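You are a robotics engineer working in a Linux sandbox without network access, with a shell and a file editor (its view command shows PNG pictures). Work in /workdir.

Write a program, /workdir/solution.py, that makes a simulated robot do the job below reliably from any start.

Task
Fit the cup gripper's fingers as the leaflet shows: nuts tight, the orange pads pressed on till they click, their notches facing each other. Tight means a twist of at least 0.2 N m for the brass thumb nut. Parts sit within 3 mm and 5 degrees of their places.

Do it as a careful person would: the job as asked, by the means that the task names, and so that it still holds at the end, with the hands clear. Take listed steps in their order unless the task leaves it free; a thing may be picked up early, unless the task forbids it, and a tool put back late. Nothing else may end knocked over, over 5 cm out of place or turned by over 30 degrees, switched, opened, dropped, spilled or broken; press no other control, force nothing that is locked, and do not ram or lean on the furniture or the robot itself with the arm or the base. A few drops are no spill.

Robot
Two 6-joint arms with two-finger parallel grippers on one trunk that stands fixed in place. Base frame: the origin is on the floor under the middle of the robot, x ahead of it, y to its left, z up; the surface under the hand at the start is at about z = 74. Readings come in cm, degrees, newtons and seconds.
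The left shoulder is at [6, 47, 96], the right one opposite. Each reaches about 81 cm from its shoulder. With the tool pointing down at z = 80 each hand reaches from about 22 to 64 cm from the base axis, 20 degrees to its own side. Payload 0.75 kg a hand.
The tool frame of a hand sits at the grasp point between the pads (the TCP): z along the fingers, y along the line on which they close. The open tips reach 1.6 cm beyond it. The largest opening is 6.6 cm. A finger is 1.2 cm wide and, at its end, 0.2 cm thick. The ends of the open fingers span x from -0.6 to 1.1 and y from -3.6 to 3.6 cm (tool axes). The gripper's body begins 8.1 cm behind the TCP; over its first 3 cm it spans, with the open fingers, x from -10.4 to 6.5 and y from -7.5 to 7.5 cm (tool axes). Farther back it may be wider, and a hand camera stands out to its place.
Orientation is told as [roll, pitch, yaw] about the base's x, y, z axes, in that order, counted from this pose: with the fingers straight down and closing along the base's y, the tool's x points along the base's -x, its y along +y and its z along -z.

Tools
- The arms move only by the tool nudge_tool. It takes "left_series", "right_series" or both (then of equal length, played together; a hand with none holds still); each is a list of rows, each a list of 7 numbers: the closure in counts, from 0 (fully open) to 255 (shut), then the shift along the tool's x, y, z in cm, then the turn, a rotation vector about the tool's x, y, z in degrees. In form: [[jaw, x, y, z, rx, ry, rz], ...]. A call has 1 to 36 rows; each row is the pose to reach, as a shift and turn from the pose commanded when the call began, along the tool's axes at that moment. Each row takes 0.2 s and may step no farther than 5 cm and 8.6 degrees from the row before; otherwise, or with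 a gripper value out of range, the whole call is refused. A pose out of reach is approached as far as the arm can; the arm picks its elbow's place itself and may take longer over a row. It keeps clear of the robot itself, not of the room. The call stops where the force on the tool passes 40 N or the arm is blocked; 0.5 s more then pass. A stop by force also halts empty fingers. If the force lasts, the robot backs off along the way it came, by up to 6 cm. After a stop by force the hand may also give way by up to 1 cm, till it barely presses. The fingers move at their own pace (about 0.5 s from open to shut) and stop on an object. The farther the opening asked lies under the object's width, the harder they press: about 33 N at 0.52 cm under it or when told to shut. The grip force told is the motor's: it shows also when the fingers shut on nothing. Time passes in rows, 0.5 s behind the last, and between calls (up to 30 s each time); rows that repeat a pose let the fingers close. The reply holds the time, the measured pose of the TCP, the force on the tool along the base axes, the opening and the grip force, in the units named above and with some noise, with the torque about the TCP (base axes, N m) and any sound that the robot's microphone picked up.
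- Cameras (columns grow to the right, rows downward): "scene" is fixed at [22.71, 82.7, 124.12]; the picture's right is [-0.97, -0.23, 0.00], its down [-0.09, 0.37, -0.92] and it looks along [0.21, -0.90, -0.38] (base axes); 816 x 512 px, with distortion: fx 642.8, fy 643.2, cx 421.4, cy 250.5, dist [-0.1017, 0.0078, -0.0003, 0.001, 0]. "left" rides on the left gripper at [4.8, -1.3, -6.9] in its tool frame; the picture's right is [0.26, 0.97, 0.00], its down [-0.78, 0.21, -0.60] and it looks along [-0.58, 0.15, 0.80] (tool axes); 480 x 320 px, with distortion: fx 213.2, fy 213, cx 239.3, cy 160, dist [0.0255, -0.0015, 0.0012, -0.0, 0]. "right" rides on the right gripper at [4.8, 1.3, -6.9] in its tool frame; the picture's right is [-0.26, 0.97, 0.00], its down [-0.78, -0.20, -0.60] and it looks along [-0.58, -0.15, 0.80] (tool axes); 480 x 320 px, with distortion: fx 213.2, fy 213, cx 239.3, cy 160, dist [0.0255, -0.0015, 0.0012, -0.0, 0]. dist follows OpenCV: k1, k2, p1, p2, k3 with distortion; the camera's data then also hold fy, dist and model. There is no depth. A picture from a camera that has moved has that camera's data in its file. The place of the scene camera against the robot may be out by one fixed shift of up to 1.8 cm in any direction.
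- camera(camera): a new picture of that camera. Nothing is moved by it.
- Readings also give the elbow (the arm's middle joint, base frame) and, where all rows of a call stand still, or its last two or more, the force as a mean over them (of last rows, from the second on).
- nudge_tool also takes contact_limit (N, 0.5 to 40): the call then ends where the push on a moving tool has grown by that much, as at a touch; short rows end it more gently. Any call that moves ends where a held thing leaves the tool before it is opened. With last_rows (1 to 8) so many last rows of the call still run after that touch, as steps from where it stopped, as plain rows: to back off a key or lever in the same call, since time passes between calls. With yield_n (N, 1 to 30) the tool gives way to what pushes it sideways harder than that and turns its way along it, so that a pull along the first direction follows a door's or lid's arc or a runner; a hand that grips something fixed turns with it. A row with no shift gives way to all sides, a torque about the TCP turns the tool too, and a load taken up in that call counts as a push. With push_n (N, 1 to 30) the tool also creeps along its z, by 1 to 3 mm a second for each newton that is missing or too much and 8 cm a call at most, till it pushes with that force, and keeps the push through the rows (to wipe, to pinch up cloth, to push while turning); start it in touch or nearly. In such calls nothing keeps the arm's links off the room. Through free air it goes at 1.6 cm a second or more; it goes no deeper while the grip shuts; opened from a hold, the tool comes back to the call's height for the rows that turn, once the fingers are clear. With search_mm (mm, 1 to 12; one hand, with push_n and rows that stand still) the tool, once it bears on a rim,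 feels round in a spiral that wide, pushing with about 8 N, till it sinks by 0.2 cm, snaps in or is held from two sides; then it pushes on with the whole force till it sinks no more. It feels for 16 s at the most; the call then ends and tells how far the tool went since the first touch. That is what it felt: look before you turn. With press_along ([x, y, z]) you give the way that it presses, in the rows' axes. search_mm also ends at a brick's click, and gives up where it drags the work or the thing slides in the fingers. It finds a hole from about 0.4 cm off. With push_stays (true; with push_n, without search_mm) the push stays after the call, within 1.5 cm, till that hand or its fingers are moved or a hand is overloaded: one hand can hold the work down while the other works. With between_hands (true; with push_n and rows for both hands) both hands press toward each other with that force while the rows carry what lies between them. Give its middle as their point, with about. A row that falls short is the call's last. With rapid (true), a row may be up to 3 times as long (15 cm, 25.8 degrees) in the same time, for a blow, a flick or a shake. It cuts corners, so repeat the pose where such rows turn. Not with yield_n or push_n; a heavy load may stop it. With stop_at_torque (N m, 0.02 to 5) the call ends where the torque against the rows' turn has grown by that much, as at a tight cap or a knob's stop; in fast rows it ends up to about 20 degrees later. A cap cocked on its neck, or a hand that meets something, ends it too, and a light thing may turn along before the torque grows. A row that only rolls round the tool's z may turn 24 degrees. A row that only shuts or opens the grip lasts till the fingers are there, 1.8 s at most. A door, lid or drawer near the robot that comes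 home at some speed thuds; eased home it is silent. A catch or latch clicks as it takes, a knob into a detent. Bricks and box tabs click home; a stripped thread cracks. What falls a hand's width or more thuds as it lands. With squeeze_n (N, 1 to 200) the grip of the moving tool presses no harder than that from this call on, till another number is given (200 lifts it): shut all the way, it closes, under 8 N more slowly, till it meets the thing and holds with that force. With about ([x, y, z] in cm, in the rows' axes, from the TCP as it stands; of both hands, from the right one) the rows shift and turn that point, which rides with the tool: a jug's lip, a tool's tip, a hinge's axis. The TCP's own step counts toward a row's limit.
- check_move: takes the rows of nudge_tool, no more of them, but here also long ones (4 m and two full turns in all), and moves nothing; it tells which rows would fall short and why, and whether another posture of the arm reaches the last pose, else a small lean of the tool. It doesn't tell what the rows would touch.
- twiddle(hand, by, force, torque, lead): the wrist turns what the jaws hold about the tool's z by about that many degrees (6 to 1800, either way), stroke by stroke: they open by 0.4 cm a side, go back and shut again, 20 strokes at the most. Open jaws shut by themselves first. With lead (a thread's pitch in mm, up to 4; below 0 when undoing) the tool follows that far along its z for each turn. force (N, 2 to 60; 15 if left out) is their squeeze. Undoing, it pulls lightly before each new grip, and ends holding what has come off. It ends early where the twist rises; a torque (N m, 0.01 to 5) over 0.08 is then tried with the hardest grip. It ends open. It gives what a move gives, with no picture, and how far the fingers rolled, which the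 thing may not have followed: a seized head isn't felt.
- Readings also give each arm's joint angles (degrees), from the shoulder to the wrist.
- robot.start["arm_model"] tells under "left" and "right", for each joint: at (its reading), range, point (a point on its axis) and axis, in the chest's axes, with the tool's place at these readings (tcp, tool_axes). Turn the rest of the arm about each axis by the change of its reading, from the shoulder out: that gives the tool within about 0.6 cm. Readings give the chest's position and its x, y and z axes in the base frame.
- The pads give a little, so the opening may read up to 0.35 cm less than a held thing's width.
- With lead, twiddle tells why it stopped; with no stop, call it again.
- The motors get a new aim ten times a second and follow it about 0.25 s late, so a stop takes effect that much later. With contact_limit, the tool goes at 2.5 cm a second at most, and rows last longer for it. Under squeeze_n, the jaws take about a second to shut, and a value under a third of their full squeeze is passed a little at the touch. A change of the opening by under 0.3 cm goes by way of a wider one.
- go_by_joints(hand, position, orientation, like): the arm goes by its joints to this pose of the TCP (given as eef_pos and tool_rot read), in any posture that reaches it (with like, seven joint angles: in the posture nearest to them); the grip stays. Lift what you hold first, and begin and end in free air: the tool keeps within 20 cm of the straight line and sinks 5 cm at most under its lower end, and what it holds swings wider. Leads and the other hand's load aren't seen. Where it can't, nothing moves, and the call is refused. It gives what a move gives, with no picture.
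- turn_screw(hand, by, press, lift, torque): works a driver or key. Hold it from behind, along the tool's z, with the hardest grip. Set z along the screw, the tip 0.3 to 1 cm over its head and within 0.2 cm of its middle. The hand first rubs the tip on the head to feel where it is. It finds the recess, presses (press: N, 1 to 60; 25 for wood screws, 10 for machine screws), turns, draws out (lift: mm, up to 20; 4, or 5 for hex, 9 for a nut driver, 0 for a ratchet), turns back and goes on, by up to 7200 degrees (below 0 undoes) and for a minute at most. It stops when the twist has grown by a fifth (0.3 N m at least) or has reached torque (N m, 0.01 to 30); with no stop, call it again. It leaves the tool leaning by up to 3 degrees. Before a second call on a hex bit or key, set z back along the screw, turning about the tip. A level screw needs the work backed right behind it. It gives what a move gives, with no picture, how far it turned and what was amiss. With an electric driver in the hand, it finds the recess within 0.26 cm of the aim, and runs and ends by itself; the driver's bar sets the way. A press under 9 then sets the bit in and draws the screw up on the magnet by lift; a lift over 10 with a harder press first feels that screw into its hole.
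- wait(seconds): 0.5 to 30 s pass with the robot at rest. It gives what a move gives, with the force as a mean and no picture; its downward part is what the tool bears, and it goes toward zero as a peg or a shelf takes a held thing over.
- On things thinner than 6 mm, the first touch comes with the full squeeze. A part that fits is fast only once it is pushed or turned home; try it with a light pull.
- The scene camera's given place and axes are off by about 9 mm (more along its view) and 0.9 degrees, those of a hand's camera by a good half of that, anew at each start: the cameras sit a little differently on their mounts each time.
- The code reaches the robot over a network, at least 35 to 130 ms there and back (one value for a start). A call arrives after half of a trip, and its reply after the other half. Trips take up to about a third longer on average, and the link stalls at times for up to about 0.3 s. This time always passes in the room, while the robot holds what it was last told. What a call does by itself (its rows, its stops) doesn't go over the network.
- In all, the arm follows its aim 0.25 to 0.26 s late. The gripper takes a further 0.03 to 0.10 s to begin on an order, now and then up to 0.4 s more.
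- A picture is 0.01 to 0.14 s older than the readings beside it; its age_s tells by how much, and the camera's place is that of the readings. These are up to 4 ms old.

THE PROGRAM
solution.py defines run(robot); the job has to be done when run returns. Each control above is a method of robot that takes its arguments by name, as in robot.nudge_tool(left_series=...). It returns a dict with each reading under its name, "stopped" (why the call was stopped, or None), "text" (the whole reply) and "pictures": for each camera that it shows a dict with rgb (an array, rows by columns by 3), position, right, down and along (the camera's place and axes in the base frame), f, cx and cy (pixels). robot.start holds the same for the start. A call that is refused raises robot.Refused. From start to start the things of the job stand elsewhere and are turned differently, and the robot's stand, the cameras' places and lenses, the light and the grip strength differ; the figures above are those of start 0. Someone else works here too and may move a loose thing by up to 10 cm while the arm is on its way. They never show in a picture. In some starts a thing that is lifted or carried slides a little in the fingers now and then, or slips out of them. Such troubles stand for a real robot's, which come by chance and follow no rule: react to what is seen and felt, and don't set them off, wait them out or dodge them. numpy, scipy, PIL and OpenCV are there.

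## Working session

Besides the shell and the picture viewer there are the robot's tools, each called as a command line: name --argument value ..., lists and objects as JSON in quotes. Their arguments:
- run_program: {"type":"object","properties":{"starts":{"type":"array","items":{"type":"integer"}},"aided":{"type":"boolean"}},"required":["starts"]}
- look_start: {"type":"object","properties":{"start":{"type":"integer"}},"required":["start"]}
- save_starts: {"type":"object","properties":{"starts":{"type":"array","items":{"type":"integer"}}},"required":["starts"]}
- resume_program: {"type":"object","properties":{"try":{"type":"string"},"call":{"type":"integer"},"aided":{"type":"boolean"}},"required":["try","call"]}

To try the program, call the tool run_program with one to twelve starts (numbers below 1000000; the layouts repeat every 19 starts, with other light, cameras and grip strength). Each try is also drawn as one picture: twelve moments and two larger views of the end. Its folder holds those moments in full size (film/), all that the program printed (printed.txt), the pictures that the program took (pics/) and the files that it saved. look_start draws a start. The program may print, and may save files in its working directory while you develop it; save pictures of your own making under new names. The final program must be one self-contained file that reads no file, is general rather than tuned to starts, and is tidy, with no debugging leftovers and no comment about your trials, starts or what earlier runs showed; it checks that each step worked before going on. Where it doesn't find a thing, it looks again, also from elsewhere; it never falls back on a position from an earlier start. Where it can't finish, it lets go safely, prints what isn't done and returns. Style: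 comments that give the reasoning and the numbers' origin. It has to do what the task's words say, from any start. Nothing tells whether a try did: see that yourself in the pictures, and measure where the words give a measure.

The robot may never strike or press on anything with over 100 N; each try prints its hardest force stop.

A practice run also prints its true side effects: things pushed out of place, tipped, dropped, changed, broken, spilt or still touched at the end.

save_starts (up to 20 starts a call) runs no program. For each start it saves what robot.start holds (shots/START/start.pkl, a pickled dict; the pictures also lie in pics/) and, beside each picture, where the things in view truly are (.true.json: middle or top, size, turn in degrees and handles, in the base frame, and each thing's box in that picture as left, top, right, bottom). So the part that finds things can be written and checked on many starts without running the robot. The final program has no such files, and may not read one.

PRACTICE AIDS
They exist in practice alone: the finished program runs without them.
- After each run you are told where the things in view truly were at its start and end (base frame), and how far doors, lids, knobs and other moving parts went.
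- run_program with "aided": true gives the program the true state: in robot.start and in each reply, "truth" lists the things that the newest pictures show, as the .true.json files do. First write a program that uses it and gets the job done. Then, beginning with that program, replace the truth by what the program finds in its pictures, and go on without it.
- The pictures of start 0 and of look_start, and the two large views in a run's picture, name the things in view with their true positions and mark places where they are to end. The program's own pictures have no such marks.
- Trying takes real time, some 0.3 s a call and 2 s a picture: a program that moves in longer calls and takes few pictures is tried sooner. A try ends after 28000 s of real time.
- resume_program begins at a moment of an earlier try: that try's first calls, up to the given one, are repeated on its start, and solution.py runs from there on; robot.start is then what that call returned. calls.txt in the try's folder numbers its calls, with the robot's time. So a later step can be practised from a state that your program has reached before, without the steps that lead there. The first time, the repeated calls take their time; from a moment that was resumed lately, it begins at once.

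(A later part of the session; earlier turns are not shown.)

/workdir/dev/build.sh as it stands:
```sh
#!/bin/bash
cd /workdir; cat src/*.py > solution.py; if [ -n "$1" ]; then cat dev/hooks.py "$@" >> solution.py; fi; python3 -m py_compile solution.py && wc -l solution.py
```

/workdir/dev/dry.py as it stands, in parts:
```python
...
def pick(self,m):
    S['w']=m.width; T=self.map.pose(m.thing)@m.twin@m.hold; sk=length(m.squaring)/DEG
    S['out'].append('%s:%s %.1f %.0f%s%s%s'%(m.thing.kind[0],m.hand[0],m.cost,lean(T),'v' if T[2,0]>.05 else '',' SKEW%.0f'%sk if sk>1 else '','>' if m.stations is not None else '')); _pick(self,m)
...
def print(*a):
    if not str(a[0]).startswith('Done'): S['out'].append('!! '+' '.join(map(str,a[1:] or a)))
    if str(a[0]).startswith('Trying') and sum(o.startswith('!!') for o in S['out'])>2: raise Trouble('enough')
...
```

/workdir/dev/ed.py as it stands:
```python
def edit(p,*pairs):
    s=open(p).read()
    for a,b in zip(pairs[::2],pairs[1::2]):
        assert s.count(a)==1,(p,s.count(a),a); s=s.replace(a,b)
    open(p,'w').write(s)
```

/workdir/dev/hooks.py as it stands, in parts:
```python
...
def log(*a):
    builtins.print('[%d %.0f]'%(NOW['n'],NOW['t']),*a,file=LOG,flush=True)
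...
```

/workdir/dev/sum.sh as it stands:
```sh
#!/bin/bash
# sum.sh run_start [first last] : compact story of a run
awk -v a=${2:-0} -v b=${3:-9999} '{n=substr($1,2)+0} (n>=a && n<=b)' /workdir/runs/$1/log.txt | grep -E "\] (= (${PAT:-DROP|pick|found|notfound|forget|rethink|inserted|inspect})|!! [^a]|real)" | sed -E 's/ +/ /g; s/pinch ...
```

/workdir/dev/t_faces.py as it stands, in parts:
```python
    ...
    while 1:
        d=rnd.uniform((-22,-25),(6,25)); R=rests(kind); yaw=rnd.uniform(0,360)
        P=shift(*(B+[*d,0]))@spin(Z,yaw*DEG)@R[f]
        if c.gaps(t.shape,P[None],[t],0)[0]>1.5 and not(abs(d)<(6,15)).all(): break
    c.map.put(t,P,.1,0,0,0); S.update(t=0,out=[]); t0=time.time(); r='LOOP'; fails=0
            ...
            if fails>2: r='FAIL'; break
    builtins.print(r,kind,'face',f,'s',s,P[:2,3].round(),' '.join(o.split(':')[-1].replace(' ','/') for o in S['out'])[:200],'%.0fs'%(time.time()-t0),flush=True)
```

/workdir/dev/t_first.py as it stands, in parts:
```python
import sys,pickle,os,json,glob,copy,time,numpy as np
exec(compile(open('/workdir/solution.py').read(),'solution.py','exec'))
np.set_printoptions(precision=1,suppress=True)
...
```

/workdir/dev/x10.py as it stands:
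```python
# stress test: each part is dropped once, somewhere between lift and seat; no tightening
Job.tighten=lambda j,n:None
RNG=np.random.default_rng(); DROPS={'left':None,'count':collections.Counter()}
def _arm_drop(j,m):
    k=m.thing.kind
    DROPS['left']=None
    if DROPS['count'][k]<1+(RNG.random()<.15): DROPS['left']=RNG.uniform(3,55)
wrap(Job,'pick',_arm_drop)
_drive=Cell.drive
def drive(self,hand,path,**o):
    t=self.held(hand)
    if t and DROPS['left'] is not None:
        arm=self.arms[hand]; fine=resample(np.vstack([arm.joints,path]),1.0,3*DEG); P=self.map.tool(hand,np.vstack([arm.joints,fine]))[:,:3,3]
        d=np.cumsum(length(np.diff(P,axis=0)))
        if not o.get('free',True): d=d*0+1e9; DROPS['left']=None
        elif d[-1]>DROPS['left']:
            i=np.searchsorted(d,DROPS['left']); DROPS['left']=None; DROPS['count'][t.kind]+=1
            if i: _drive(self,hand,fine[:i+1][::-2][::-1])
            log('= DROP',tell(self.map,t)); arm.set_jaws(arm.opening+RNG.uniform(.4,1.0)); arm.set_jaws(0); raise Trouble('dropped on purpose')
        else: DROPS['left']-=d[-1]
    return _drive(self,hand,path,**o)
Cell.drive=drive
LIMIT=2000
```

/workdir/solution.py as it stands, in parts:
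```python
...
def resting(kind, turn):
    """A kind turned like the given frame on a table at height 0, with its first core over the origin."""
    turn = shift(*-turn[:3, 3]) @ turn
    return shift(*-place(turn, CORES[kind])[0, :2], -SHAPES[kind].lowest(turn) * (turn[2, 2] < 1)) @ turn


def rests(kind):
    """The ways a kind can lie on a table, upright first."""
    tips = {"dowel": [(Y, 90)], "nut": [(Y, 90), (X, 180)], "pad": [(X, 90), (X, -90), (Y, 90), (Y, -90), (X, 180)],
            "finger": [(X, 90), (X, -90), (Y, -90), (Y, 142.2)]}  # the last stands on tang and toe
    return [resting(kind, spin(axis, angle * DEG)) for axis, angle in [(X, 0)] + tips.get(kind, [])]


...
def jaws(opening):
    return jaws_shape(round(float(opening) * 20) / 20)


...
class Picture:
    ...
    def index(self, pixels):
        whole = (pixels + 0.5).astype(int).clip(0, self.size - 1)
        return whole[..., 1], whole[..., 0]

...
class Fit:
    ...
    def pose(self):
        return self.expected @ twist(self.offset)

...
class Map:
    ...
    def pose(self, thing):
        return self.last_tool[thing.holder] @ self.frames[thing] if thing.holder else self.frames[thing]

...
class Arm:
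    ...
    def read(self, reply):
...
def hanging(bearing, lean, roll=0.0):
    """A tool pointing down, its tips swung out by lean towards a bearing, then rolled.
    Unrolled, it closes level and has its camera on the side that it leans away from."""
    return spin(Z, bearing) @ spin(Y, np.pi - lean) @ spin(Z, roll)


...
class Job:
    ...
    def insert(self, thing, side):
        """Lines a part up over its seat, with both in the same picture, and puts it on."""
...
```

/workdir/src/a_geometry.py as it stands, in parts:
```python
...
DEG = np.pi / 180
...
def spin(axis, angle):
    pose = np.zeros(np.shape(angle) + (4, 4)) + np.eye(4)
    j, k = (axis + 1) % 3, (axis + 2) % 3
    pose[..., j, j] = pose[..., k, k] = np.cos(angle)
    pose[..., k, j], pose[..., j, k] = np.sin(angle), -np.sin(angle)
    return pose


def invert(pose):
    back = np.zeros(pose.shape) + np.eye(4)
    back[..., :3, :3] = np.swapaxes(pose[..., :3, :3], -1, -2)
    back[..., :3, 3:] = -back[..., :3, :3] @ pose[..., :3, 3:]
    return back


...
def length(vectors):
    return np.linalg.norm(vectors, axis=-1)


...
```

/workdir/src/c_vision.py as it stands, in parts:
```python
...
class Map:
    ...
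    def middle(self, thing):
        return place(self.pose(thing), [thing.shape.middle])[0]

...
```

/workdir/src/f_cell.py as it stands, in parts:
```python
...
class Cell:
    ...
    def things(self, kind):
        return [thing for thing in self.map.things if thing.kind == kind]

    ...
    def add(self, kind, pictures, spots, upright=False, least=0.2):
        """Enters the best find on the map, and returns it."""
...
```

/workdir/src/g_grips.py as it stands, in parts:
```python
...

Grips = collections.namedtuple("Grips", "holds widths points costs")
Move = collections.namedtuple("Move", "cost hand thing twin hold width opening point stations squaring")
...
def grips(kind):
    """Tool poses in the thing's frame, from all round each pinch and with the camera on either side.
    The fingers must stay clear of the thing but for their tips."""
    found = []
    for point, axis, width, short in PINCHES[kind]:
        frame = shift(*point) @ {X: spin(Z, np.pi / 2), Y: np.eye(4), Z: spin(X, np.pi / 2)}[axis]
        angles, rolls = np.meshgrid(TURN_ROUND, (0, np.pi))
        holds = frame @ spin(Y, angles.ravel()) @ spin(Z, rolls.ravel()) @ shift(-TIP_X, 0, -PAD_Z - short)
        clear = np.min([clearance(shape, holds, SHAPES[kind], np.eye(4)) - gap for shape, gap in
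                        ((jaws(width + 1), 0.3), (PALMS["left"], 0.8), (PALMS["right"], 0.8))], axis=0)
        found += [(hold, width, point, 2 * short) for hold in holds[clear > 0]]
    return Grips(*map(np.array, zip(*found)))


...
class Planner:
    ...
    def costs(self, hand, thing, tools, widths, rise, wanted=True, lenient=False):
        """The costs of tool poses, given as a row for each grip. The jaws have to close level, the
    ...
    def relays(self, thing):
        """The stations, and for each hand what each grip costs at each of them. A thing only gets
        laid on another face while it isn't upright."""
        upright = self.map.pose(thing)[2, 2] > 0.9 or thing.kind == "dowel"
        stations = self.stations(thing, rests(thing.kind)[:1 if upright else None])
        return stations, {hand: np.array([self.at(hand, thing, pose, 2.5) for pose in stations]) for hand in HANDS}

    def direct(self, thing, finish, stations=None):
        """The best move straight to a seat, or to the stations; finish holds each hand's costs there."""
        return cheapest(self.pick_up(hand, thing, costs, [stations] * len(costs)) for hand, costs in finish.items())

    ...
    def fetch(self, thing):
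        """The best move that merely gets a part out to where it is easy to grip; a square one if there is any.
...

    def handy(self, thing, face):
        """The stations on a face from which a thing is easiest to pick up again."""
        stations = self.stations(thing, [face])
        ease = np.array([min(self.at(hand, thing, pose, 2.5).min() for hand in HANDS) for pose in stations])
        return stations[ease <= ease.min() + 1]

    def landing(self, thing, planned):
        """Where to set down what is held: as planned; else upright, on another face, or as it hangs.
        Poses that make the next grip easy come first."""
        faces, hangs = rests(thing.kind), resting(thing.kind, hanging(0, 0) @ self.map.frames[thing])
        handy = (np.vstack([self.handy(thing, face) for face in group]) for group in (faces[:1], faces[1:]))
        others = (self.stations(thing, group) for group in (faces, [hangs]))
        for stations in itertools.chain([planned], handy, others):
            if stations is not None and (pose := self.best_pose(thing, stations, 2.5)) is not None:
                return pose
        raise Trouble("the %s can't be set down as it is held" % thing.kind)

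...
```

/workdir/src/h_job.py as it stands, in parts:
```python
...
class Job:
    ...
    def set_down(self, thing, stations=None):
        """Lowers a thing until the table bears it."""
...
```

```bash
cd /workdir && python3 - <<'E'
import sys; sys.path.insert(0,'dev')
from ed import edit
s=open('src/g_grips.py').read(); a=s.index('    def handy('); b=s.index('            if stations is not None and (pose')
s=s[:a]+'''    def landing(self, thing, planned):
        """Where to set down what is held: as planned; else upright, on another face, or as it hangs."""
        faces, hangs = rests(thing.kind), resting(thing.kind, hanging(0, 0) @ self.map.frames[thing])
        others = (self.stations(thing, group) for group in (faces[:1], faces[1:], [hangs]))
        for stations in itertools.chain([planned], others):
'''+s[b:]
open('src/g_grips.py','w').write(s)
edit('src/g_grips.py','''        upright = self.map.pose(thing)[2, 2] > 0.9 or thing.kind == "dowel"
        stations = self.stations(thing, rests(thing.kind)[:1 if upright else None])''','''        upright = abs(self.map.pose(thing)[2, 2]) > 0.9 if thing.kind == "dowel" else self.map.pose(thing)[2, 2] > 0.9
        stations = self.stations(thing, rests(thing.kind)[:1 if upright else None])''')
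edit('src/g_grips.py','''        upright = abs(self.map.pose(thing)[2, 2]) > 0.9 if thing.kind == "dowel" else self.map.pose(thing)[2, 2] > 0.9
''','''        upright = self.map.pose(thing)[2, 2] > 0.9
''')
E
dev/build.sh; cat > /tmp/d2.py <<'E'
src=open('/workdir/solution.py').read()
for m in ('0.3','0.2'):
    g={}; exec(src.replace('((jaws(width + 1), 0.3)','((jaws(width + 1), %s)'%m),g)
    print(m,{k:sorted(g['collections'].Counter(zip(map(tuple,g['grips'](k).points.tolist()),g['grips'](k).widths.tolist(),g['grips'](k).costs.tolist())).values()) for k in g['STEPS']})
E
python3 /tmp/d2.py
```

```text
2018 solution.py
0.3 {'dowel': [42, 78], 'finger': [68, 76, 80], 'nut': [96, 96], 'pad': [96, 96]}
0.2 {'dowel': [96, 96], 'finger': [72, 76, 80], 'nut': [96, 96], 'pad': [96, 96]}
```

```bash
cd /workdir && sed -i 's/((jaws(width + 1), 0.3), (PALMS/((jaws(width + 1), 0.2), (PALMS/' src/g_grips.py && dev/build.sh; (timeout 570 python3 dev/t_faces.py dowel 40 2 > /tmp/f1.txt 2>&1 &  timeout 570 python3 dev/t_faces.py dowel 40 3 > /tmp/f2.txt 2>&1; wait); cat /tmp/f1.txt /tmp/f2.txt | grep -E "> |LOOP|FAIL|!|Error"; cat /tmp/f1.txt /tmp/f2.txt | wc -l
```

```text
2018 solution.py
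ok dowel face 1 s 15 [31.  8.] l/10.4/0> r/5.3/30 21s
ok dowel face 1 s 9 [37.  2.] l/10.9/7v> r/5.0/30 10s
ok dowel face 1 s 1 [32. 17.] l/10.2/0> l/5.0/30 16s
ok dowel face 1 s 12 [ 47. -19.] r/10.7/8> r/5.3/30 29s
ok dowel face 1 s 7 [ 49. -22.] r/10.7/8> r/5.4/30 7s
ok dowel face 1 s 1 [27. 15.] l/11.8/7v> l/5.0/30 9s
ok dowel face 1 s 4 [31. 18.] l/10.1/0> l/5.0/30 10s
ok dowel face 1 s 10 [53.  7.] l/0.0/16v/SKEW13> l/5.4/30 14s
ok dowel face 1 s 1 [48. -8.] r/-0.2/5/SKEW8> r/10.6/30v 27s
ok dowel face 1 s 1 [28. -1.] l/11.7/15v> l/5.0/30 19s
ok dowel face 1 s 12 [26. -6.] r/-0.4/5> l/6.0/30 46s
ok dowel face 1 s 2 [ 35. -10.] r/10.6/0> r/5.3/30 30s
ok dowel face 1 s 14 [59.  8.] l/-0.2/51/SKEW3> r/3.3/45v 14s
ok dowel face 1 s 4 [ 53. -10.] r/-0.4/3> l/6.6/30 23s
ok dowel face 1 s 12 [33.  5.] l/10.4/0> l/5.3/30 25s
ok dowel face 1 s 1 [34. 20.] l/10.4/0> l/5.0/30 19s
ok dowel face 1 s 1 [26.  6.] r/13.3/15> l/5.6/30 17s
ok dowel face 1 s 13 [ 26. -21.] r/-0.2/17/SKEW10> l/5.3/30 28s
ok dowel face 1 s 15 [ 38. -12.] r/11.6/8v> l/5.5/30 23s
ok dowel face 1 s 4 [ 44. -15.] r/10.5/45> l/0.0/0 14s
ok dowel face 1 s 11 [ 57. -36.] r/10.7/0> r/5.5/30 18s
ok dowel face 1 s 10 [31. -8.] r/10.2/0> r/5.0/30 15s
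ok dowel face 1 s 16 [35. 20.] l/10.2/0> l/5.1/30 11s
ok dowel face 1 s 13 [ 24. -18.] r/-0.1/10/SKEW4> l/5.5/30 27s
ok dowel face 1 s 12 [27. 30.] l/10.5/0> r/5.3/30 32s
ok dowel face 1 s 3 [ 51. -22.] r/10.5/0> r/5.0/30 13s
80
```

```bash
cd /workdir && sed -i 's/d=rnd.uniform((-22,-25),(6,25))/d=rnd.uniform((-23,-34),(12,34))/; s/if c.gaps(t.shape,P\[None\],\[t\],0)\[0\]>1.5 and not(abs(d)<(6,15)).all(): break/if c.gaps(t.shape,P[None],[t],0)[0]>.4 and not(abs(d)<(4,14)).all(): break/; s/P\[:2,3\].round(),/P[:2,3].round(),d.round(),/' dev/t_faces.py; (for a in "dowel 40 5 0" "nut 30 5 0" "nut 12 6 1 2"; do timeout 600 python3 dev/t_faces.py $a; done > /tmp/f1.txt 2>&1 & for a in "pad 30 5 0" "finger 30 5 0" "finger 6 6 1 2 3" "pad 4 6"; do timeout 600 python3 dev/t_faces.py $a; done > /tmp/f2.txt 2>&1; wait); cat /tmp/f1.txt /tmp/f2.txt | grep -vE "^ok[^!]*$"; cat /tmp/f1.txt /tmp/f2.txt | cut -d' ' -f1-4 | sort | uniq -c | tr '\n' ';'
```

```text
Still running in the background as job /tmp/bash_jobs.1000/f91cb5bb5f04 (pid 19322).
```

```bash
cat /tmp/bash_jobs.1000/f91cb5bb5f04/stdout | cut -c1-220
```

```text
FAIL nut face 0 s 18 [65. -3.] [10. -7.] !no/nut/can/be/brought/to/its/p !no/nut/can/be/brought/to/its/p !no/nut/can/be/brought/to/its/p 25s
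FAIL nut face 1 s 14 [ 64. -10.] [ 8. -3.] !no/nut/can/be/brought/to/its/p !no/nut/can/be/brought/to/its/p !no/nut/can/be/brought/to/its/p 82s
FAIL finger face 1 s 18 [65. -4.] [10. -7.] !no/finger/can/be/brought/to/it !no/finger/can/be/brought/to/it !no/finger/can/be/brought/to/it 63s
      1 FAIL finger face 1;      1 FAIL nut face 0;      1 FAIL nut face 1;     40 ok dowel face 0;     30 ok finger face 0;      5 ok finger face 1;      6 ok finger face 2;      6 ok finger face 3;     29 ok nut face 0
```

```bash
cd /workdir && cat > dev/x12.py <<'E'
# on top of x10: now and then a finger is set down aslant, and a nut is laid upside down
_adv=Job.advance; TRIED=set()
def lay(job,thing,face):
    pl=job.planner; keep=globals()['rests']; F=keep(thing.kind)[face]
    globals()['rests']=lambda k:[F]
    try: st,there=pl.relays(thing)
    finally: globals()['rests']=keep
    mv=pl.direct(thing,{h:c.min(0) for h,c in there.items()},st); log('= lay',thing.kind,face,'cost',mv.cost)
    if not np.isfinite(mv.cost): return False
    job.pick(mv); job.set_down(thing,st); return True
def adv(j,kind):
    if kind not in TRIED and kind in('finger','nut') and len(j.cell.things(kind))==2:
        TRIED.add(kind); t=min(j.cell.things(kind),key=lambda t:length(j.map.middle(t)-(32,0,75)))
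        if kind=='finger' and RNG.random()<.3:
            DROPS['count'][kind]+=2; m=j.planner.fetch(t); log('= lay aslant',m.cost)
            if np.isfinite(m.cost):
                j.pick(m); j.set_down(t,j.planner.stations(t,[resting('finger',hanging(0,0)@spin(X,35*DEG)@invert(m.hold))])); return
        if kind=='nut' and RNG.random()<.4:
            DROPS['count'][kind]+=2; lay(j,t,1) and lay(j,t,2); return
    return _adv(j,kind)
Job.advance=adv
LIMIT=2600; CPU=700
E
dev/build.sh dev/x10.py dev/x12.py
```

```text
2175 solution.py
```

run_program --starts '[83,84,85,86,87,88,89,90,91]' --aided true

```text
start 83: the program ran to its end; ended at 1687 s after 887 calls; force stops 0; side effects: none; picture: runs/033_start83/film.png
truly, at the start (base frame, cm): steel dowel middle [50.6, 14.7, 76.2], turned 152.0 degrees; gripper finger middle [64.9, 7.4, 78.0], turned 91.0 degrees; steel dowel middle [40.3, 1.8, 76.2], turned -86.0 degrees; gripper finger middle [45.3, 3.7, 78.0], turned 86.0 degrees; brass thumb nut middle [39.6, -8.9, 74.8], turned 178.0 degrees; finger pad middle [33.4, -19.0, 75.5], turned 2.0 degrees; brass thumb nut middle [47.9, -8.5, 74.8], turned -122.0 degrees; finger pad middle [61.4, 17.9, 75.5], turned -168.0 degrees; dowel block middle [51.8, 24.5, 75.1], turned -90.0 degrees
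truly, at the end (base frame, cm): gripper finger middle [55.3, 10.8, 88.0], turned 91.0 degrees; finger pad middle [33.4, -19.0, 75.5], turned 2.0 degrees; brass thumb nut middle [69.7, 1.8, 75.3], turned 83.0 degrees; finger pad middle [61.4, 17.9, 75.5], turned -168.0 degrees; scrap tray middle [51.3, -53.0, 75.6], turned -90.0 degrees; red coupler middle [54.4, 56.5, 74.9], turned 0.0 degrees
Trying again, since dropped on purpose
Trying again, since dropped on purpose
Trying again, since something may have been moved
Trying again, since something may have been moved
Trying again, since something may have been moved
Trying again, since something may have been moved
Trying again, since something may have been moved
Trying again, since something may have been moved
Trying again, since dropped on purpose
Trying again, since no nut is to be found
Trying again, since no nut is to be found
Trying again, since no nut is to be found
Trying again, since no nut is to be found
Trying again, since no nut is to be found
Trying again, since no nut is to be found
Trying again, since no nut is to be found
Trying again, since no nut is to be found
Trying again, since no nut is to be found
Giving up, since no nut is to be found
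Not done: 1 of the nuts, 2 of the pads

start 84: the program ran to its end; ended at 1118 s after 603 calls; force stops 0; side effects: none; picture: runs/033_start84/film.png
truly, at the start (base frame, cm): steel dowel middle [42.3, -7.4, 76.2], turned 0.0 degrees; gripper finger middle [35.9, 19.6, 78.0], turned -61.0 degrees; steel dowel middle [66.4, 24.1, 76.2], turned 160.0 degrees; gripper finger middle [44.1, 7.2, 78.0], turned -101.0 degrees; brass thumb nut middle [48.4, -27.6, 74.8], turned 136.0 degrees; finger pad middle [54.8, -18.8, 75.5], turned -37.0 degrees; brass thumb nut middle [51.6, -12.4, 74.8], turned -158.0 degrees; finger pad middle [37.7, 2.9, 75.5], turned 109.0 degrees; dowel block middle [51.8, 24.5, 75.1], turned -90.0 degrees; scrap tray middle [51.3, -53.0, 75.6], turned -90.0 degrees
truly, at the end (base frame, cm): gripper finger middle [55.3, 10.8, 88.0], turned 89.0 degrees; steel dowel middle [55.3, 9.2, 84.6], turned 153.0 degrees; gripper finger middle [55.3, -4.7, 88.0], turned -90.0 degrees; brass thumb nut middle [55.3, -8.0, 86.7], turned -121.0 degrees; finger pad middle [55.2, -0.1, 92.1], turned -89.0 degrees; brass thumb nut middle [55.3, 14.0, 86.7], turned 116.0 degrees; finger pad middle [55.3, 6.2, 92.1], turned 90.0 degrees; scrap tray middle [51.3, -53.0, 75.6], turned -90.0 degrees
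Trying again, since dropped on purpose
Trying again, since dropped on purpose
Trying again, since something may have been moved
Trying again, since dropped on purpose
Trying again, since dropped on purpose
Done: dowels and fingers seated, nuts tightened, pads clicked on.

start 85: the program ran to its end; ended at 1026 s after 528 calls; force stops 0; side effects: none; picture: runs/033_start85/film.png
truly, at the start (base frame, cm): steel dowel middle [37.7, -11.3, 76.2], turned -139.0 degrees; gripper finger middle [62.0, -16.0, 78.0], turned -22.0 degrees; steel dowel middle [37.0, 26.6, 76.2], turned -7.0 degrees; gripper finger middle [30.3, -0.7, 78.0], turned -54.0 degrees; brass thumb nut middle [41.8, -10.1, 74.8], turned 13.0 degrees; finger pad middle [34.8, -32.5, 75.5], turned 172.0 degrees; brass thumb nut middle [41.6, -22.6, 74.8], turned 156.0 degrees; finger pad middle [29.9, 10.5, 75.5], turned -163.0 degrees; dowel block middle [46.8, 19.5, 75.1], turned -90.0 degrees
truly, at the end (base frame, cm): gripper finger middle [50.3, -9.7, 88.0], turned -89.0 degrees; steel dowel middle [50.3, 4.2, 84.6], turned 147.0 degrees; gripper finger middle [50.3, 5.8, 88.0], turned 90.0 degrees; brass thumb nut middle [50.3, 9.0, 86.7], turned -42.0 degrees; finger pad middle [50.4, 1.3, 92.1], turned 90.0 degrees; brass thumb nut middle [50.3, -13.0, 86.7], turned 174.0 degrees; finger pad middle [50.2, -5.1, 92.1], turned -90.0 degrees; scrap tray middle [46.3, -58.0, 75.6], turned -90.0 degrees
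Trying again, since dropped on purpose
Trying again, since the finger is not where it was
Trying again, since something may have been moved
Trying again, since dropped on purpose
Trying again, since dropped on purpose
Trying again, since dropped on purpose
Done: dowels and fingers seated, nuts tightened, pads clicked on.

start 86: the program ran to its end; ended at 372 s after 136 calls; force stops 0; side effects: none; picture: runs/033_start86/film.png
truly, at the start (base frame, cm): steel dowel middle [45.6, 6.7, 76.2], turned 158.0 degrees; gripper finger middle [28.0, 5.4, 78.0], turned -97.0 degrees; steel dowel middle [37.9, 18.0, 76.2], turned -31.0 degrees; gripper finger middle [37.9, 6.8, 78.0], turned 93.0 degrees; brass thumb nut middle [35.1, -24.4, 74.8], turned -2.0 degrees; finger pad middle [42.4, -20.3, 75.5], turned -110.0 degrees; brass thumb nut middle [29.0, -21.7, 74.8], turned 131.0 degrees; finger pad middle [55.5, 22.7, 75.5], turned -103.0 degrees; dowel block middle [46.8, 14.5, 75.1], turned -90.0 degrees
truly, at the end (base frame, cm): steel dowel middle [50.3, -0.8, 84.6], turned 83.0 degrees; gripper finger middle [28.0, 5.4, 78.0], turned -97.0 degrees; steel dowel middle [57.7, 4.5, 74.6], turned -92.0 degrees; gripper finger middle [37.9, 6.8, 78.0], turned 93.0 degrees; brass thumb nut middle [35.1, -24.4, 74.8], turned -2.0 degrees; finger pad middle [42.4, -20.3, 75.5], turned -110.0 degrees; brass thumb nut middle [29.0, -21.7, 74.8], turned 131.0 degrees; finger pad middle [55.5, 22.7, 75.5], turned -103.0 degrees; red coupler middle [49.4, 46.5, 74.9], turned 0.0 degrees; scrap tray middle [46.3, -63.0, 75.6], turned -90.0 degrees
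Trying again, since dropped on purpose
Trying again, since something may have been moved
Trying again, since no dowel can be brought to its place
Trying again, since no dowel can be brought to its place
Trying again, since no dowel can be brought to its place
Trying again, since no dowel can be brought to its place
Trying again, since no dowel can be brought to its place
Trying again, since no dowel can be brought to its place
Trying again, since no dowel can be brought to its place
Trying again, since no dowel can be brought to its place
Trying again, since no dowel can be brought to its place
Giving up, since no dowel can be brought to its place
Not done: 1 of the dowels, 2 of the fingers, 2 of the nuts, 2 of the pads

start 87: the program ran to its end; ended at 705 s after 282 calls; force stops 0; side effects: none; picture: runs/033_start87/film.png
truly, at the start (base frame, cm): steel dowel middle [59.4, -6.8, 76.2], turned -112.0 degrees; gripper finger middle [34.1, -18.6, 78.0], turned 2.0 degrees; steel dowel middle [28.5, 15.5, 76.2], turned 170.0 degrees; gripper finger middle [34.4, 0.8, 78.0], turned -56.0 degrees; brass thumb nut middle [36.8, -27.5, 74.8], turned 99.0 degrees; finger pad middle [30.2, -28.9, 75.5], turned 91.0 degrees; brass thumb nut middle [54.8, -27.4, 74.8], turned -143.0 degrees; finger pad middle [46.0, 20.8, 75.5], turned 4.0 degrees; dowel block middle [46.8, 9.5, 75.1], turned -90.0 degrees; leaflet middle [72.8, -20.9, 87.3], turned -92.0 degrees
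truly, at the end (base frame, cm): steel dowel middle [50.3, -5.8, 84.6], turned -145.0 degrees; gripper finger middle [30.7, -15.7, 78.0], turned -30.0 degrees; steel dowel middle [49.2, 19.1, 74.6], turned -23.0 degrees; gripper finger middle [34.4, 0.8, 78.0], turned -56.0 degrees; brass thumb nut middle [36.8, -27.5, 74.8], turned 99.0 degrees; finger pad middle [30.2, -28.9, 75.5], turned 91.0 degrees; brass thumb nut middle [54.8, -27.4, 74.8], turned -143.0 degrees; finger pad middle [46.0, 20.8, 75.5], turned 4.0 degrees; red coupler middle [49.4, 41.5, 74.9], turned 0.0 degrees
Trying again, since dropped on purpose
Trying again, since the dowel is not where it was
Trying again, since no dowel can be brought to its place
Trying again, since no dowel can be brought to its place
Trying again, since no dowel can be brought to its place
Trying again, since no dowel can be brought to its place
Trying again, since no dowel can be brought to its place
Trying again, since no dowel can be brought to its place
Trying again, since no dowel can be brought to its place
Trying again, since no dowel can be brought to its place
Trying again, since no dowel can be brought to its place
Giving up, since no dowel can be brought to its place
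Not done: 1 of the dowels, 2 of the fingers, 2 of the nuts, 2 of the pads

start 88: the program ran to its end; ended at 1544 s after 767 calls; force stops 0; side effects: none; picture: runs/033_start88/film.png
truly, at the start (base frame, cm): steel dowel middle [37.6, 4.0, 74.6], turned 91.0 degrees; gripper finger middle [36.8, -21.1, 78.0], turned 101.0 degrees; steel dowel middle [35.5, 9.1, 76.2], turned 2.0 degrees; gripper finger middle [30.4, 17.5, 78.0], turned -98.0 degrees; brass thumb nut middle [25.6, 8.5, 74.8], turned -4.0 degrees; finger pad middle [29.8, -14.6, 75.5], turned -88.0 degrees; brass thumb nut middle [44.5, -26.0, 74.8], turned 174.0 degrees; finger pad middle [46.3, -12.1, 75.5], turned 29.0 degrees; dowel block middle [41.8, 24.5, 75.1], turned -90.0 degrees
truly, at the end (base frame, cm): steel dowel middle [45.3, -3.2, 84.6], turned -124.0 degrees; gripper finger middle [45.3, -4.8, 88.0], turned -91.0 degrees; gripper finger middle [45.3, 10.8, 88.0], turned 89.0 degrees; brass thumb nut middle [45.3, 14.0, 86.7], turned 102.0 degrees; finger pad middle [45.4, -0.2, 92.1], turned -91.0 degrees; brass thumb nut middle [45.3, -8.0, 86.7], turned -158.0 degrees; finger pad middle [45.3, 6.3, 92.1], turned 90.0 degrees; red coupler middle [44.4, 56.5, 74.9], turned 0.0 degrees
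Trying again, since dropped on purpose
Trying again, since no clear way for the left hand
Trying again, since the finger is not where it was
Trying again, since the nut has slipped out
Trying again, since the nut is not in the fingers as it was
Trying again, since stopped in row 1 (left hand): the held thing left the tool; the commanded pose is now the measured one
Trying again, since stopped in row 12 (left hand): the held thing left the tool; the commanded pose is now the measured one
Trying again, since stopped in row 3 (left hand): the held thing left the tool; the commanded pose is now the measured one
Trying again, since dropped on purpose
Trying again, since stopped in row 3 (left hand): the held thing left the tool; the commanded pose is now the measured one
Done: dowels and fingers seated, nuts tightened, pads clicked on.

start 89: the program ran to its end; ended at 1010 s after 554 calls; force stops 0; side effects: none; picture: runs/033_start89/film.png
truly, at the start (base frame, cm): steel dowel middle [54.0, 15.4, 76.2], turned 136.0 degrees; gripper finger middle [40.6, -32.9, 78.0], turned 147.0 degrees; steel dowel middle [26.0, 7.0, 76.2], turned -50.0 degrees; gripper finger middle [34.8, 9.3, 78.0], turned -156.0 degrees; brass thumb nut middle [34.5, -20.9, 74.8], turned -19.0 degrees; finger pad middle [35.6, -13.0, 75.5], turned -124.0 degrees; brass thumb nut middle [24.4, 11.8, 74.8], turned 88.0 degrees; finger pad middle [30.6, 25.3, 75.5], turned 7.0 degrees; dowel block middle [41.8, 19.5, 75.1], turned -90.0 degrees; leaflet middle [67.7, -12.6, 87.3], turned -95.0 degrees
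truly, at the end (base frame, cm): gripper finger middle [45.3, 5.9, 88.0], turned 89.0 degrees; steel dowel middle [45.3, 4.3, 84.6], turned 33.0 degrees; gripper finger middle [45.3, -9.6, 88.0], turned -91.0 degrees; brass thumb nut middle [45.3, -13.0, 86.7], turned -48.0 degrees; finger pad middle [45.3, -5.1, 92.1], turned -90.0 degrees; brass thumb nut middle [45.3, 9.0, 86.7], turned 150.0 degrees; finger pad middle [45.2, 1.3, 92.1], turned 90.0 degrees; scrap tray middle [41.3, -58.0, 75.6], turned -90.0 degrees
Trying again, since dropped on purpose
Trying again, since dropped on purpose
Trying again, since dropped on purpose
Trying again, since something may have been moved
Done: dowels and fingers seated, nuts tightened, pads clicked on.

start 90: the program ran to its end; ended at 1974 s after 947 calls; force stops 0; side effects: gp nut0 on the floor; picture: runs/033_start90/film.png
truly, at the start (base frame, cm): steel dowel middle [51.5, 19.9, 76.2], turned -21.0 degrees; gripper finger middle [44.6, -1.0, 78.0], turned 94.0 degrees; steel dowel middle [34.2, -3.9, 76.2], turned 18.0 degrees; gripper finger middle [33.9, -21.6, 78.0], turned -95.0 degrees; brass thumb nut middle [47.7, 7.7, 74.8], turned 135.0 degrees; finger pad middle [50.8, -35.4, 75.5], turned 102.0 degrees; brass thumb nut middle [43.0, -12.1, 74.8], turned 13.0 degrees; finger pad middle [40.2, 8.8, 75.5], turned -95.0 degrees; dowel block middle [51.8, 14.5, 75.1], turned -90.0 degrees; red coupler middle [54.4, 46.5, 74.9], turned 0.0 degrees; leaflet middle [76.0, 3.3, 87.3], turned -79.0 degrees
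truly, at the end (base frame, cm): steel dowel middle [55.3, -13.2, 84.6], turned -69.0 degrees; gripper finger middle [55.4, 0.8, 88.0], turned 90.0 degrees; gripper finger middle [55.3, -14.8, 88.0], turned -91.0 degrees; finger pad middle [50.8, -35.4, 75.5], turned 102.0 degrees; brass thumb nut middle [55.3, 4.0, 86.7], turned 58.0 degrees; finger pad middle [33.2, 0.9, 75.5], turned -59.0 degrees; red coupler middle [54.4, 46.5, 74.9], turned 0.0 degrees
Trying again, since dropped on purpose
Trying again, since dropped on purpose
Trying again, since the nut is not where it was
Trying again, since dropped on purpose
Trying again, since no nut is to be found
Trying again, since no nut is to be found
Trying again, since no nut is to be found
Trying again, since no nut is to be found
Trying again, since no nut is to be found
Trying again, since no nut is to be found
Trying again, since no nut is to be found
Trying again, since no nut is to be found
Trying again, since no nut is to be found
Trying again, since no nut is to be found
Giving up, since no nut is to be found
Not done: 1 of the nuts, 2 of the pads

start 91: the program ran to its end; ended at 1172 s after 415 calls; force stops 0; side effects: none; picture: runs/033_start91/film.png
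truly, at the start (base frame, cm): steel dowel middle [30.8, 23.6, 76.2], turned -49.0 degrees; gripper finger middle [35.5, -6.7, 78.0], turned 59.0 degrees; steel dowel middle [45.4, -5.1, 77.0], turned -5.0 degrees; gripper finger middle [38.6, 7.9, 78.0], turned -69.0 degrees; brass thumb nut middle [44.9, -21.4, 74.8], turned -149.0 degrees; finger pad middle [28.4, -26.2, 75.5], turned -133.0 degrees; brass thumb nut middle [46.5, -15.1, 74.8], turned 98.0 degrees; finger pad middle [52.2, 27.4, 75.5], turned -134.0 degrees; dowel block middle [46.8, 19.5, 75.1], turned -90.0 degrees; leaflet middle [73.6, 10.2, 87.3], turned -81.0 degrees
truly, at the end (base frame, cm): steel dowel middle [30.9, 23.7, 76.2], turned -55.0 degrees; gripper finger middle [35.5, -6.7, 78.0], turned 59.0 degrees; steel dowel middle [40.8, -6.8, 74.6], turned -145.0 degrees; gripper finger middle [38.6, 7.9, 78.0], turned -69.0 degrees; brass thumb nut middle [44.9, -21.4, 74.8], turned -149.0 degrees; finger pad middle [28.4, -26.2, 75.5], turned -133.0 degrees; brass thumb nut middle [46.5, -15.1, 74.8], turned 98.0 degrees; finger pad middle [52.2, 27.4, 75.5], turned -134.0 degrees; red coupler middle [49.4, 51.5, 74.9], turned 0.0 degrees; scrap tray middle [46.3, -58.0, 75.6], turned -90.0 degrees
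Trying again, since the dowel has slipped out
Trying again, since the dowel has slipped out
Trying again, since dropped on purpose
Trying again, since something may have been moved
Trying again, since something may have been moved
Trying again, since something may have been moved
Trying again, since something may have been moved
Trying again, since something may have been moved
Trying again, since something may have been moved
Trying again, since something may have been moved
Trying again, since something may have been moved
Giving up, since something may have been moved
Not done: 2 of the dowels, 2 of the fingers, 2 of the nuts, 2 of the pads
```

```bash
cd /workdir && PAT="DROP|pick|found|notfound|forget|rethink|inserted|confirm|set " W=150 dev/sum.sh 033_start91 20 260 | head -48
```

```text
31 confirm True dowel [45.5 -4.5 76.8 ] [-0. -0.1 0. ] TRUE [45.4, -5.1, 77.0] -5.0 0
34 confirm True dowel [31.1 23.9 76.2 ] [-0. -0. 0.] TRUE [30.8, 23.6, 76.2] -49.0 0
34 pick left dowel [31.1 23.9 76.2 ] [-0. -0. 0.] TRUE [30.8, 23.6, 76.2] -49.0 0 cost 0.8  1.2 lean 22 SEAT
43!!  the dowel has slipped out
43 forget dowel left [31. 23.8 78.7] [0. -0. -26.] TRUE [31.0, 23.7, 76.2] -56.0 2
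97 confirm False dowel [50.7 4.2 86.1] [0. 0. 0.]
106 confirm False dowel [51.3 5.0 86.0] [-15.4 7.9 -1.1]
125 confirm False dowel [46.6 -8.2 76.8 ] [-0.1 -0. 0. ] TRUE [45.4, -5.1, 77.0] -5.0 0
133 confirm False dowel [46.4 -9.4 76.6] [7.9 2.3 0.2] TRUE [45.4, -5.1, 77.0] -5.0 0
133 notfound dowel [([30.9, 23.7, 76.2], -55.0, 0), ([45.4, -5.1, 77.0], -5.0, 0)]
133 pick left dowel [45.5 -4.7 76.8] [-0.5 -0.5 0. ] TRUE [45.4, -5.1, 77.0] -5.0 0 cost 2.6  1.2 lean 31 SEAT
146!!  the dowel has slipped out
146 forget dowel left [44.5 -4.5 81.7] [0.2 0.5 166.7]
178 confirm True dowel [42.7 -4.5 74.5] [0.2 90. -0.7] TRUE [42.6, -4.8, 74.6] -90.0 90
178 found dowel [42.7 -4.5 74.5] [0.2 90. -0.7] TRUE [42.6, -4.8, 74.6] -90.0 90
207 confirm False dowel [45.5 -2.1 76.8 ] [0. 0. 0.] TRUE [42.6, -4.8, 74.6] -90.0 90
215 confirm False dowel [45.5 -2.1 76.8 ] [0. 0. 0.] TRUE [42.6, -4.8, 74.6] -90.0 90
231 confirm False dowel [49.5 10.5 86.1] [0. 0. 0.]
234 confirm False dowel [49.5 10.5 86.1] [0. 0. 0.]
```

```bash
cd /workdir && PAT="DROP|pick|found|notfound|forget|rethink|inserted|confirm|set " W=150 dev/sum.sh 033_start83 130 420 | head -40; for s in 86 87; do echo; W=150 dev/sum.sh 033_start$s 40 400 | grep -v "can be brought" | tail -8; done
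```

```text
133 DROP dowel right [48.1 -0.5 88.9] [-0.4 0. 17.6] TRUE [48.4, -1.2, 89.0] -89.0 0
135!!  dropped on purpose
135 forget dowel right [48.1 -0.5 88.9] [-0.4 0. 17.6]
167 confirm True dowel [48.0 -0.1 76.2] [-0. 0.1 0. ] TRUE [48.3, -0.9, 76.2] -89.0 0
167 found dowel [48.0 -0.1 76.2] [-0. 0.1 0. ] TRUE [48.3, -0.9, 76.2] -89.0 0
167 pick right dowel [48.0 -0.1 76.2] [-0. 0.1 0. ] TRUE [48.3, -0.9, 76.2] -89.0 0 cost 2.8  1.2 lean 30 SEAT
195 inserted dowel [55.0 -2.3 84.6 ] [-0.1 -0.1 -164.1] TRUE [55.3, -3.2, 84.6] -68.0 0 [0.0 0. 0.0]
195 pick left dowel [49.9 15.5 76.1] [-0. -0.5 0. ] TRUE [50.6, 14.7, 76.2] 152.0 0 cost 0.8  1.2 lean 16 SEAT
224 inserted dowel [54.8 10.0 84.6] [-0. 0.1 -44.1] TRUE [55.3, 9.2, 84.6] 106.0 0 [0.0 0.0 0.1]
224 pick left finger [64.5 8.4 77.9] [-0.1 -0.1 92.6] TRUE [64.9, 7.4, 78.0] 91.0 0 cost -0.4  0.7 lean 43 skew 14 st
236 DROP finger left [63.5 8.9 82.8] [1.4 10.2 86.1] TRUE [64.0, 7.8, 82.8] 85.0 11
238!!  dropped on purpose
238 forget finger left [63.5 8.9 82.8] [1.4 10.2 86.1] TRUE [64.2, 8.1, 78.0] 103.0 0
265 confirm True finger [63.7 9.1 77.9] [0.2 -0.1 104.4] TRUE [64.2, 8.1, 78.0] 103.0 0
265 found finger [63.7 9.1 77.9] [0.2 -0.1 104.4] TRUE [64.2, 8.1, 78.0] 103.0 0
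265 pick left finger [63.7 9.1 77.9] [0.2 -0.1 104.4] TRUE [64.2, 8.1, 78.0] 103.0 0 cost -0.0  0.7 lean 39 skew 23 st
287 set finger [33.1 19.8 78. ] [0. -0.3 -89.4] TRUE [34.0, 19.3, 78.0] -90.0 0
287 pick left finger [33.1 19.8 78. ] [0. -0.3 -89.4] TRUE [34.0, 19.3, 78.0] -90.0 0 cost 4.2  3.2 lean 45 SEAT
315 inserted finger [55.0 -3.8 87.9] [-0. 0.2 -87.4] TRUE [55.3, -4.7, 88.0] -88.0 0 [0.0 0.0 1.5]
315 pick left finger [44.9 4.4 77.9] [-0. 0.1 87.4] TRUE [45.4, 3.7, 78.0] 86.0 0 cost 1.6  1.4 lean 30 SEAT
326 confirm True nut [47.7 -7.7 74.7] [-0.3 -0.4 0. ] TRUE [47.9, -8.5, 74.8] -122.0 0
326!!  something may have been moved
326 pick left finger [44.8 4.4 78.0] [0. 0.1 86.8] TRUE [45.4, 3.7, 78.0] 86.0 0 cost 2.2  1.4 lean 37 SEAT
336 confirm True nut [47.7 -7.7 74.7] [-0.3 -0.4 0. ] TRUE [47.9, -8.5, 74.8] -122.0 0
336!!  something may have been moved
336 pick left finger [44.7 4.4 77.9] [0.2 0.1 86.8] TRUE [45.4, 3.7, 78.0] 86.0 0 cost 1.6  1.4 lean 30 SEAT
346 confirm True nut [47.7 -7.7 74.7] [-0.3 -0.4 0. ] TRUE [47.9, -8.5, 74.8] -122.0 0
346!!  something may have been moved
346 pick left finger [44.8 4.4 77.9] [0.3 0.1 86.8] TRUE [45.4, 3.7, 78.0] 86.0 0 cost 2.3  1.4 lean 22 SEAT
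357 confirm True nut [47.7 -7.7 74.7] [-0.4 -0.4 0. ] TRUE [47.9, -8.5, 74.8] -122.0 0
357!!  something may have been moved
357 pick left finger [44.9 4.4 77.9] [0.2 0.1 86.9] TRUE [45.4, 3.7, 78.0] 86.0 0 cost 2.1  1.4 lean 30 SEAT
366 confirm True nut [47.7 -7.7 74.7] [-0.4 -0.4 0. ] TRUE [47.9, -8.5, 74.8] -122.0 0
366!!  something may have been moved
366 pick left finger [44.9 4.4 77.9] [0.2 0. 87. ] TRUE [45.4, 3.7, 78.0] 86.0 0 cost 3.1  1.4 lean 30 SEAT
397 inserted finger [54.8 11.6 87.9] [-0.2 -0.2 91.9] TRUE [55.3, 10.8, 88.0] 91.0 0 [0.0 0.0 0.8]
397 pick right nut [47.7 -7.7 74.7] [-0.5 -0.4 0. ] TRUE [47.9, -8.5, 74.8] -122.0 0 cost 1.8  2.6 lean 22 SEAT
412 confirm False nut [47.6 -7.7 74.7] [-0.5 -0.4 0. ]
412 forget nut [47.6 -7.7 74.7] [-0.5 -0.4 0. ]
412!!  something may have been moved

70 pick left dowel [45.4 5.7 74.5] [179.7 90. -123.4] TRUE [45.2, 5.3, 74.6] 164.0 90 cost -0.3  1.2 lean 39 skew 4 st
83 forget dowel [45.7 6.9 76.1] [0. -0. -0.] TRUE [45.2, 5.3, 74.6] 164.0 90
83!!  something may have been moved
104 found dowel [57.9 4.8 74.5] [-1.5 90. 176.5] TRUE [57.7, 4.5, 74.6] -92.0 90
104 pick left dowel [45.8 5.3 74.5] [31.6 90. 106.2] TRUE [45.2, 5.3, 74.6] 164.0 90 cost 7.5  1.2 lean 37 SEAT
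134 inserted dowel [50.5 -0.5 84.6] [-0. 0.1 -14.4] TRUE [50.3, -0.8, 84.6] 83.0 180 [0.0 0.0 0.0]
136!! Not done: 1 of the dowels, 2 of the fingers, 2 of the nuts, 2 of the pads
136real 1420 s cpu 397 s mem 264

190 inserted dowel [50.3 -5.8 84.6 ] [0. -0. -135.1] TRUE [50.3, -5.8, 84.6] -145.0 0 [0.0 0. 0.0]
190 pick right dowel [45.4 -10.3 76.5] [-6.2 -5.3 0.2] cost 0.8  1.2 lean 14 SEAT
200 forget dowel [45.4 -10.3 76.5] [-6.2 -5.3 0.2]
200!!  the dowel is not where it was
262 found dowel [46.6 -10.3 76.2] [-6.5 -5.4 0.2]
262 pick right finger [34.0 -18.6 77.9] [-0.1 0.1 1.5] TRUE [34.1, -18.6, 78.0] 2.0 0 cost 0.3  1.4 lean 7 st
282!! Not done: 1 of the dowels, 2 of the fingers, 2 of the nuts, 2 of the pads
282real 1513 s cpu 371 s mem 284
```

```bash
cd /workdir; ls; ls dev dev/old src 2>/dev/null; wc -l src/* solution.py; cat dev/build.sh
```

```text
__pycache__
dev
pics
runs
shots
solution.py
src
start0
dev:
audit.py
ba1.py
ba2.py
build.sh
carve.py
dim.json
dry.py
ed.py
err1.py
fit0.py
fits2.pkl
hand1.py
hooks.py
kin0.py
kin1.py
layouts.pkl
lib.py
load.py
mk_lay.py
mock.py
mont.py
none.py
old
play1.py
play2.py
play3.py
plot.py
replay.py
scat.py
sum.sh
t_body.py
t_body2.py
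t_chroma.py
t_cover.py
t_dow.py
t_dow2.py
t_dow3.py
t_dump.py
t_edge.py
t_ekf.py
t_faces.py
t_find0.py
t_first.py
t_hand.py
t_hard.py
t_hard2.py
t_hard3.py
t_hard4.py
t_hard5.py
t_ins.py
t_leaf.py
t_mem.py
t_nb.py
t_nut.py
t_over.py
t_plan.py
t_play.py
t_play2.py
t_play3.py
t_prof.py
t_replay.py
t_riv.py
t_riv2.py
t_search.py
t_shots.py
t_sock.py
t_tq.py
t_turns.py
t_way.py
top.py
unused.py
vis0.py
x10.py
x11.py
x12.py
x5.py
x6.py
x7.py
x8.py
x9.py
zoom.py

dev/old:
hooks_v1.py
solution_031.py
src_024
src_026
src_028
src_030
src_031
x1.py
x2.py
x3.py
x4.py
x_survey.py
xbase.py
xlib.py

src:
a_geometry.py
b_models.py
c_vision.py
d_search.py
e_arm.py
f_cell.py
g_grips.py
h_job.py
   205 src/a_geometry.py
   208 src/b_models.py
   427 src/c_vision.py
   101 src/d_search.py
   102 src/e_arm.py
   322 src/f_cell.py
   265 src/g_grips.py
   388 src/h_job.py
  2175 solution.py
  4193 total
#!/bin/bash
cd /workdir; cat src/*.py > solution.py; if [ -n "$1" ]; then cat dev/hooks.py "$@" >> solution.py; fi; python3 -m py_compile solution.py && wc -l solution.py
```

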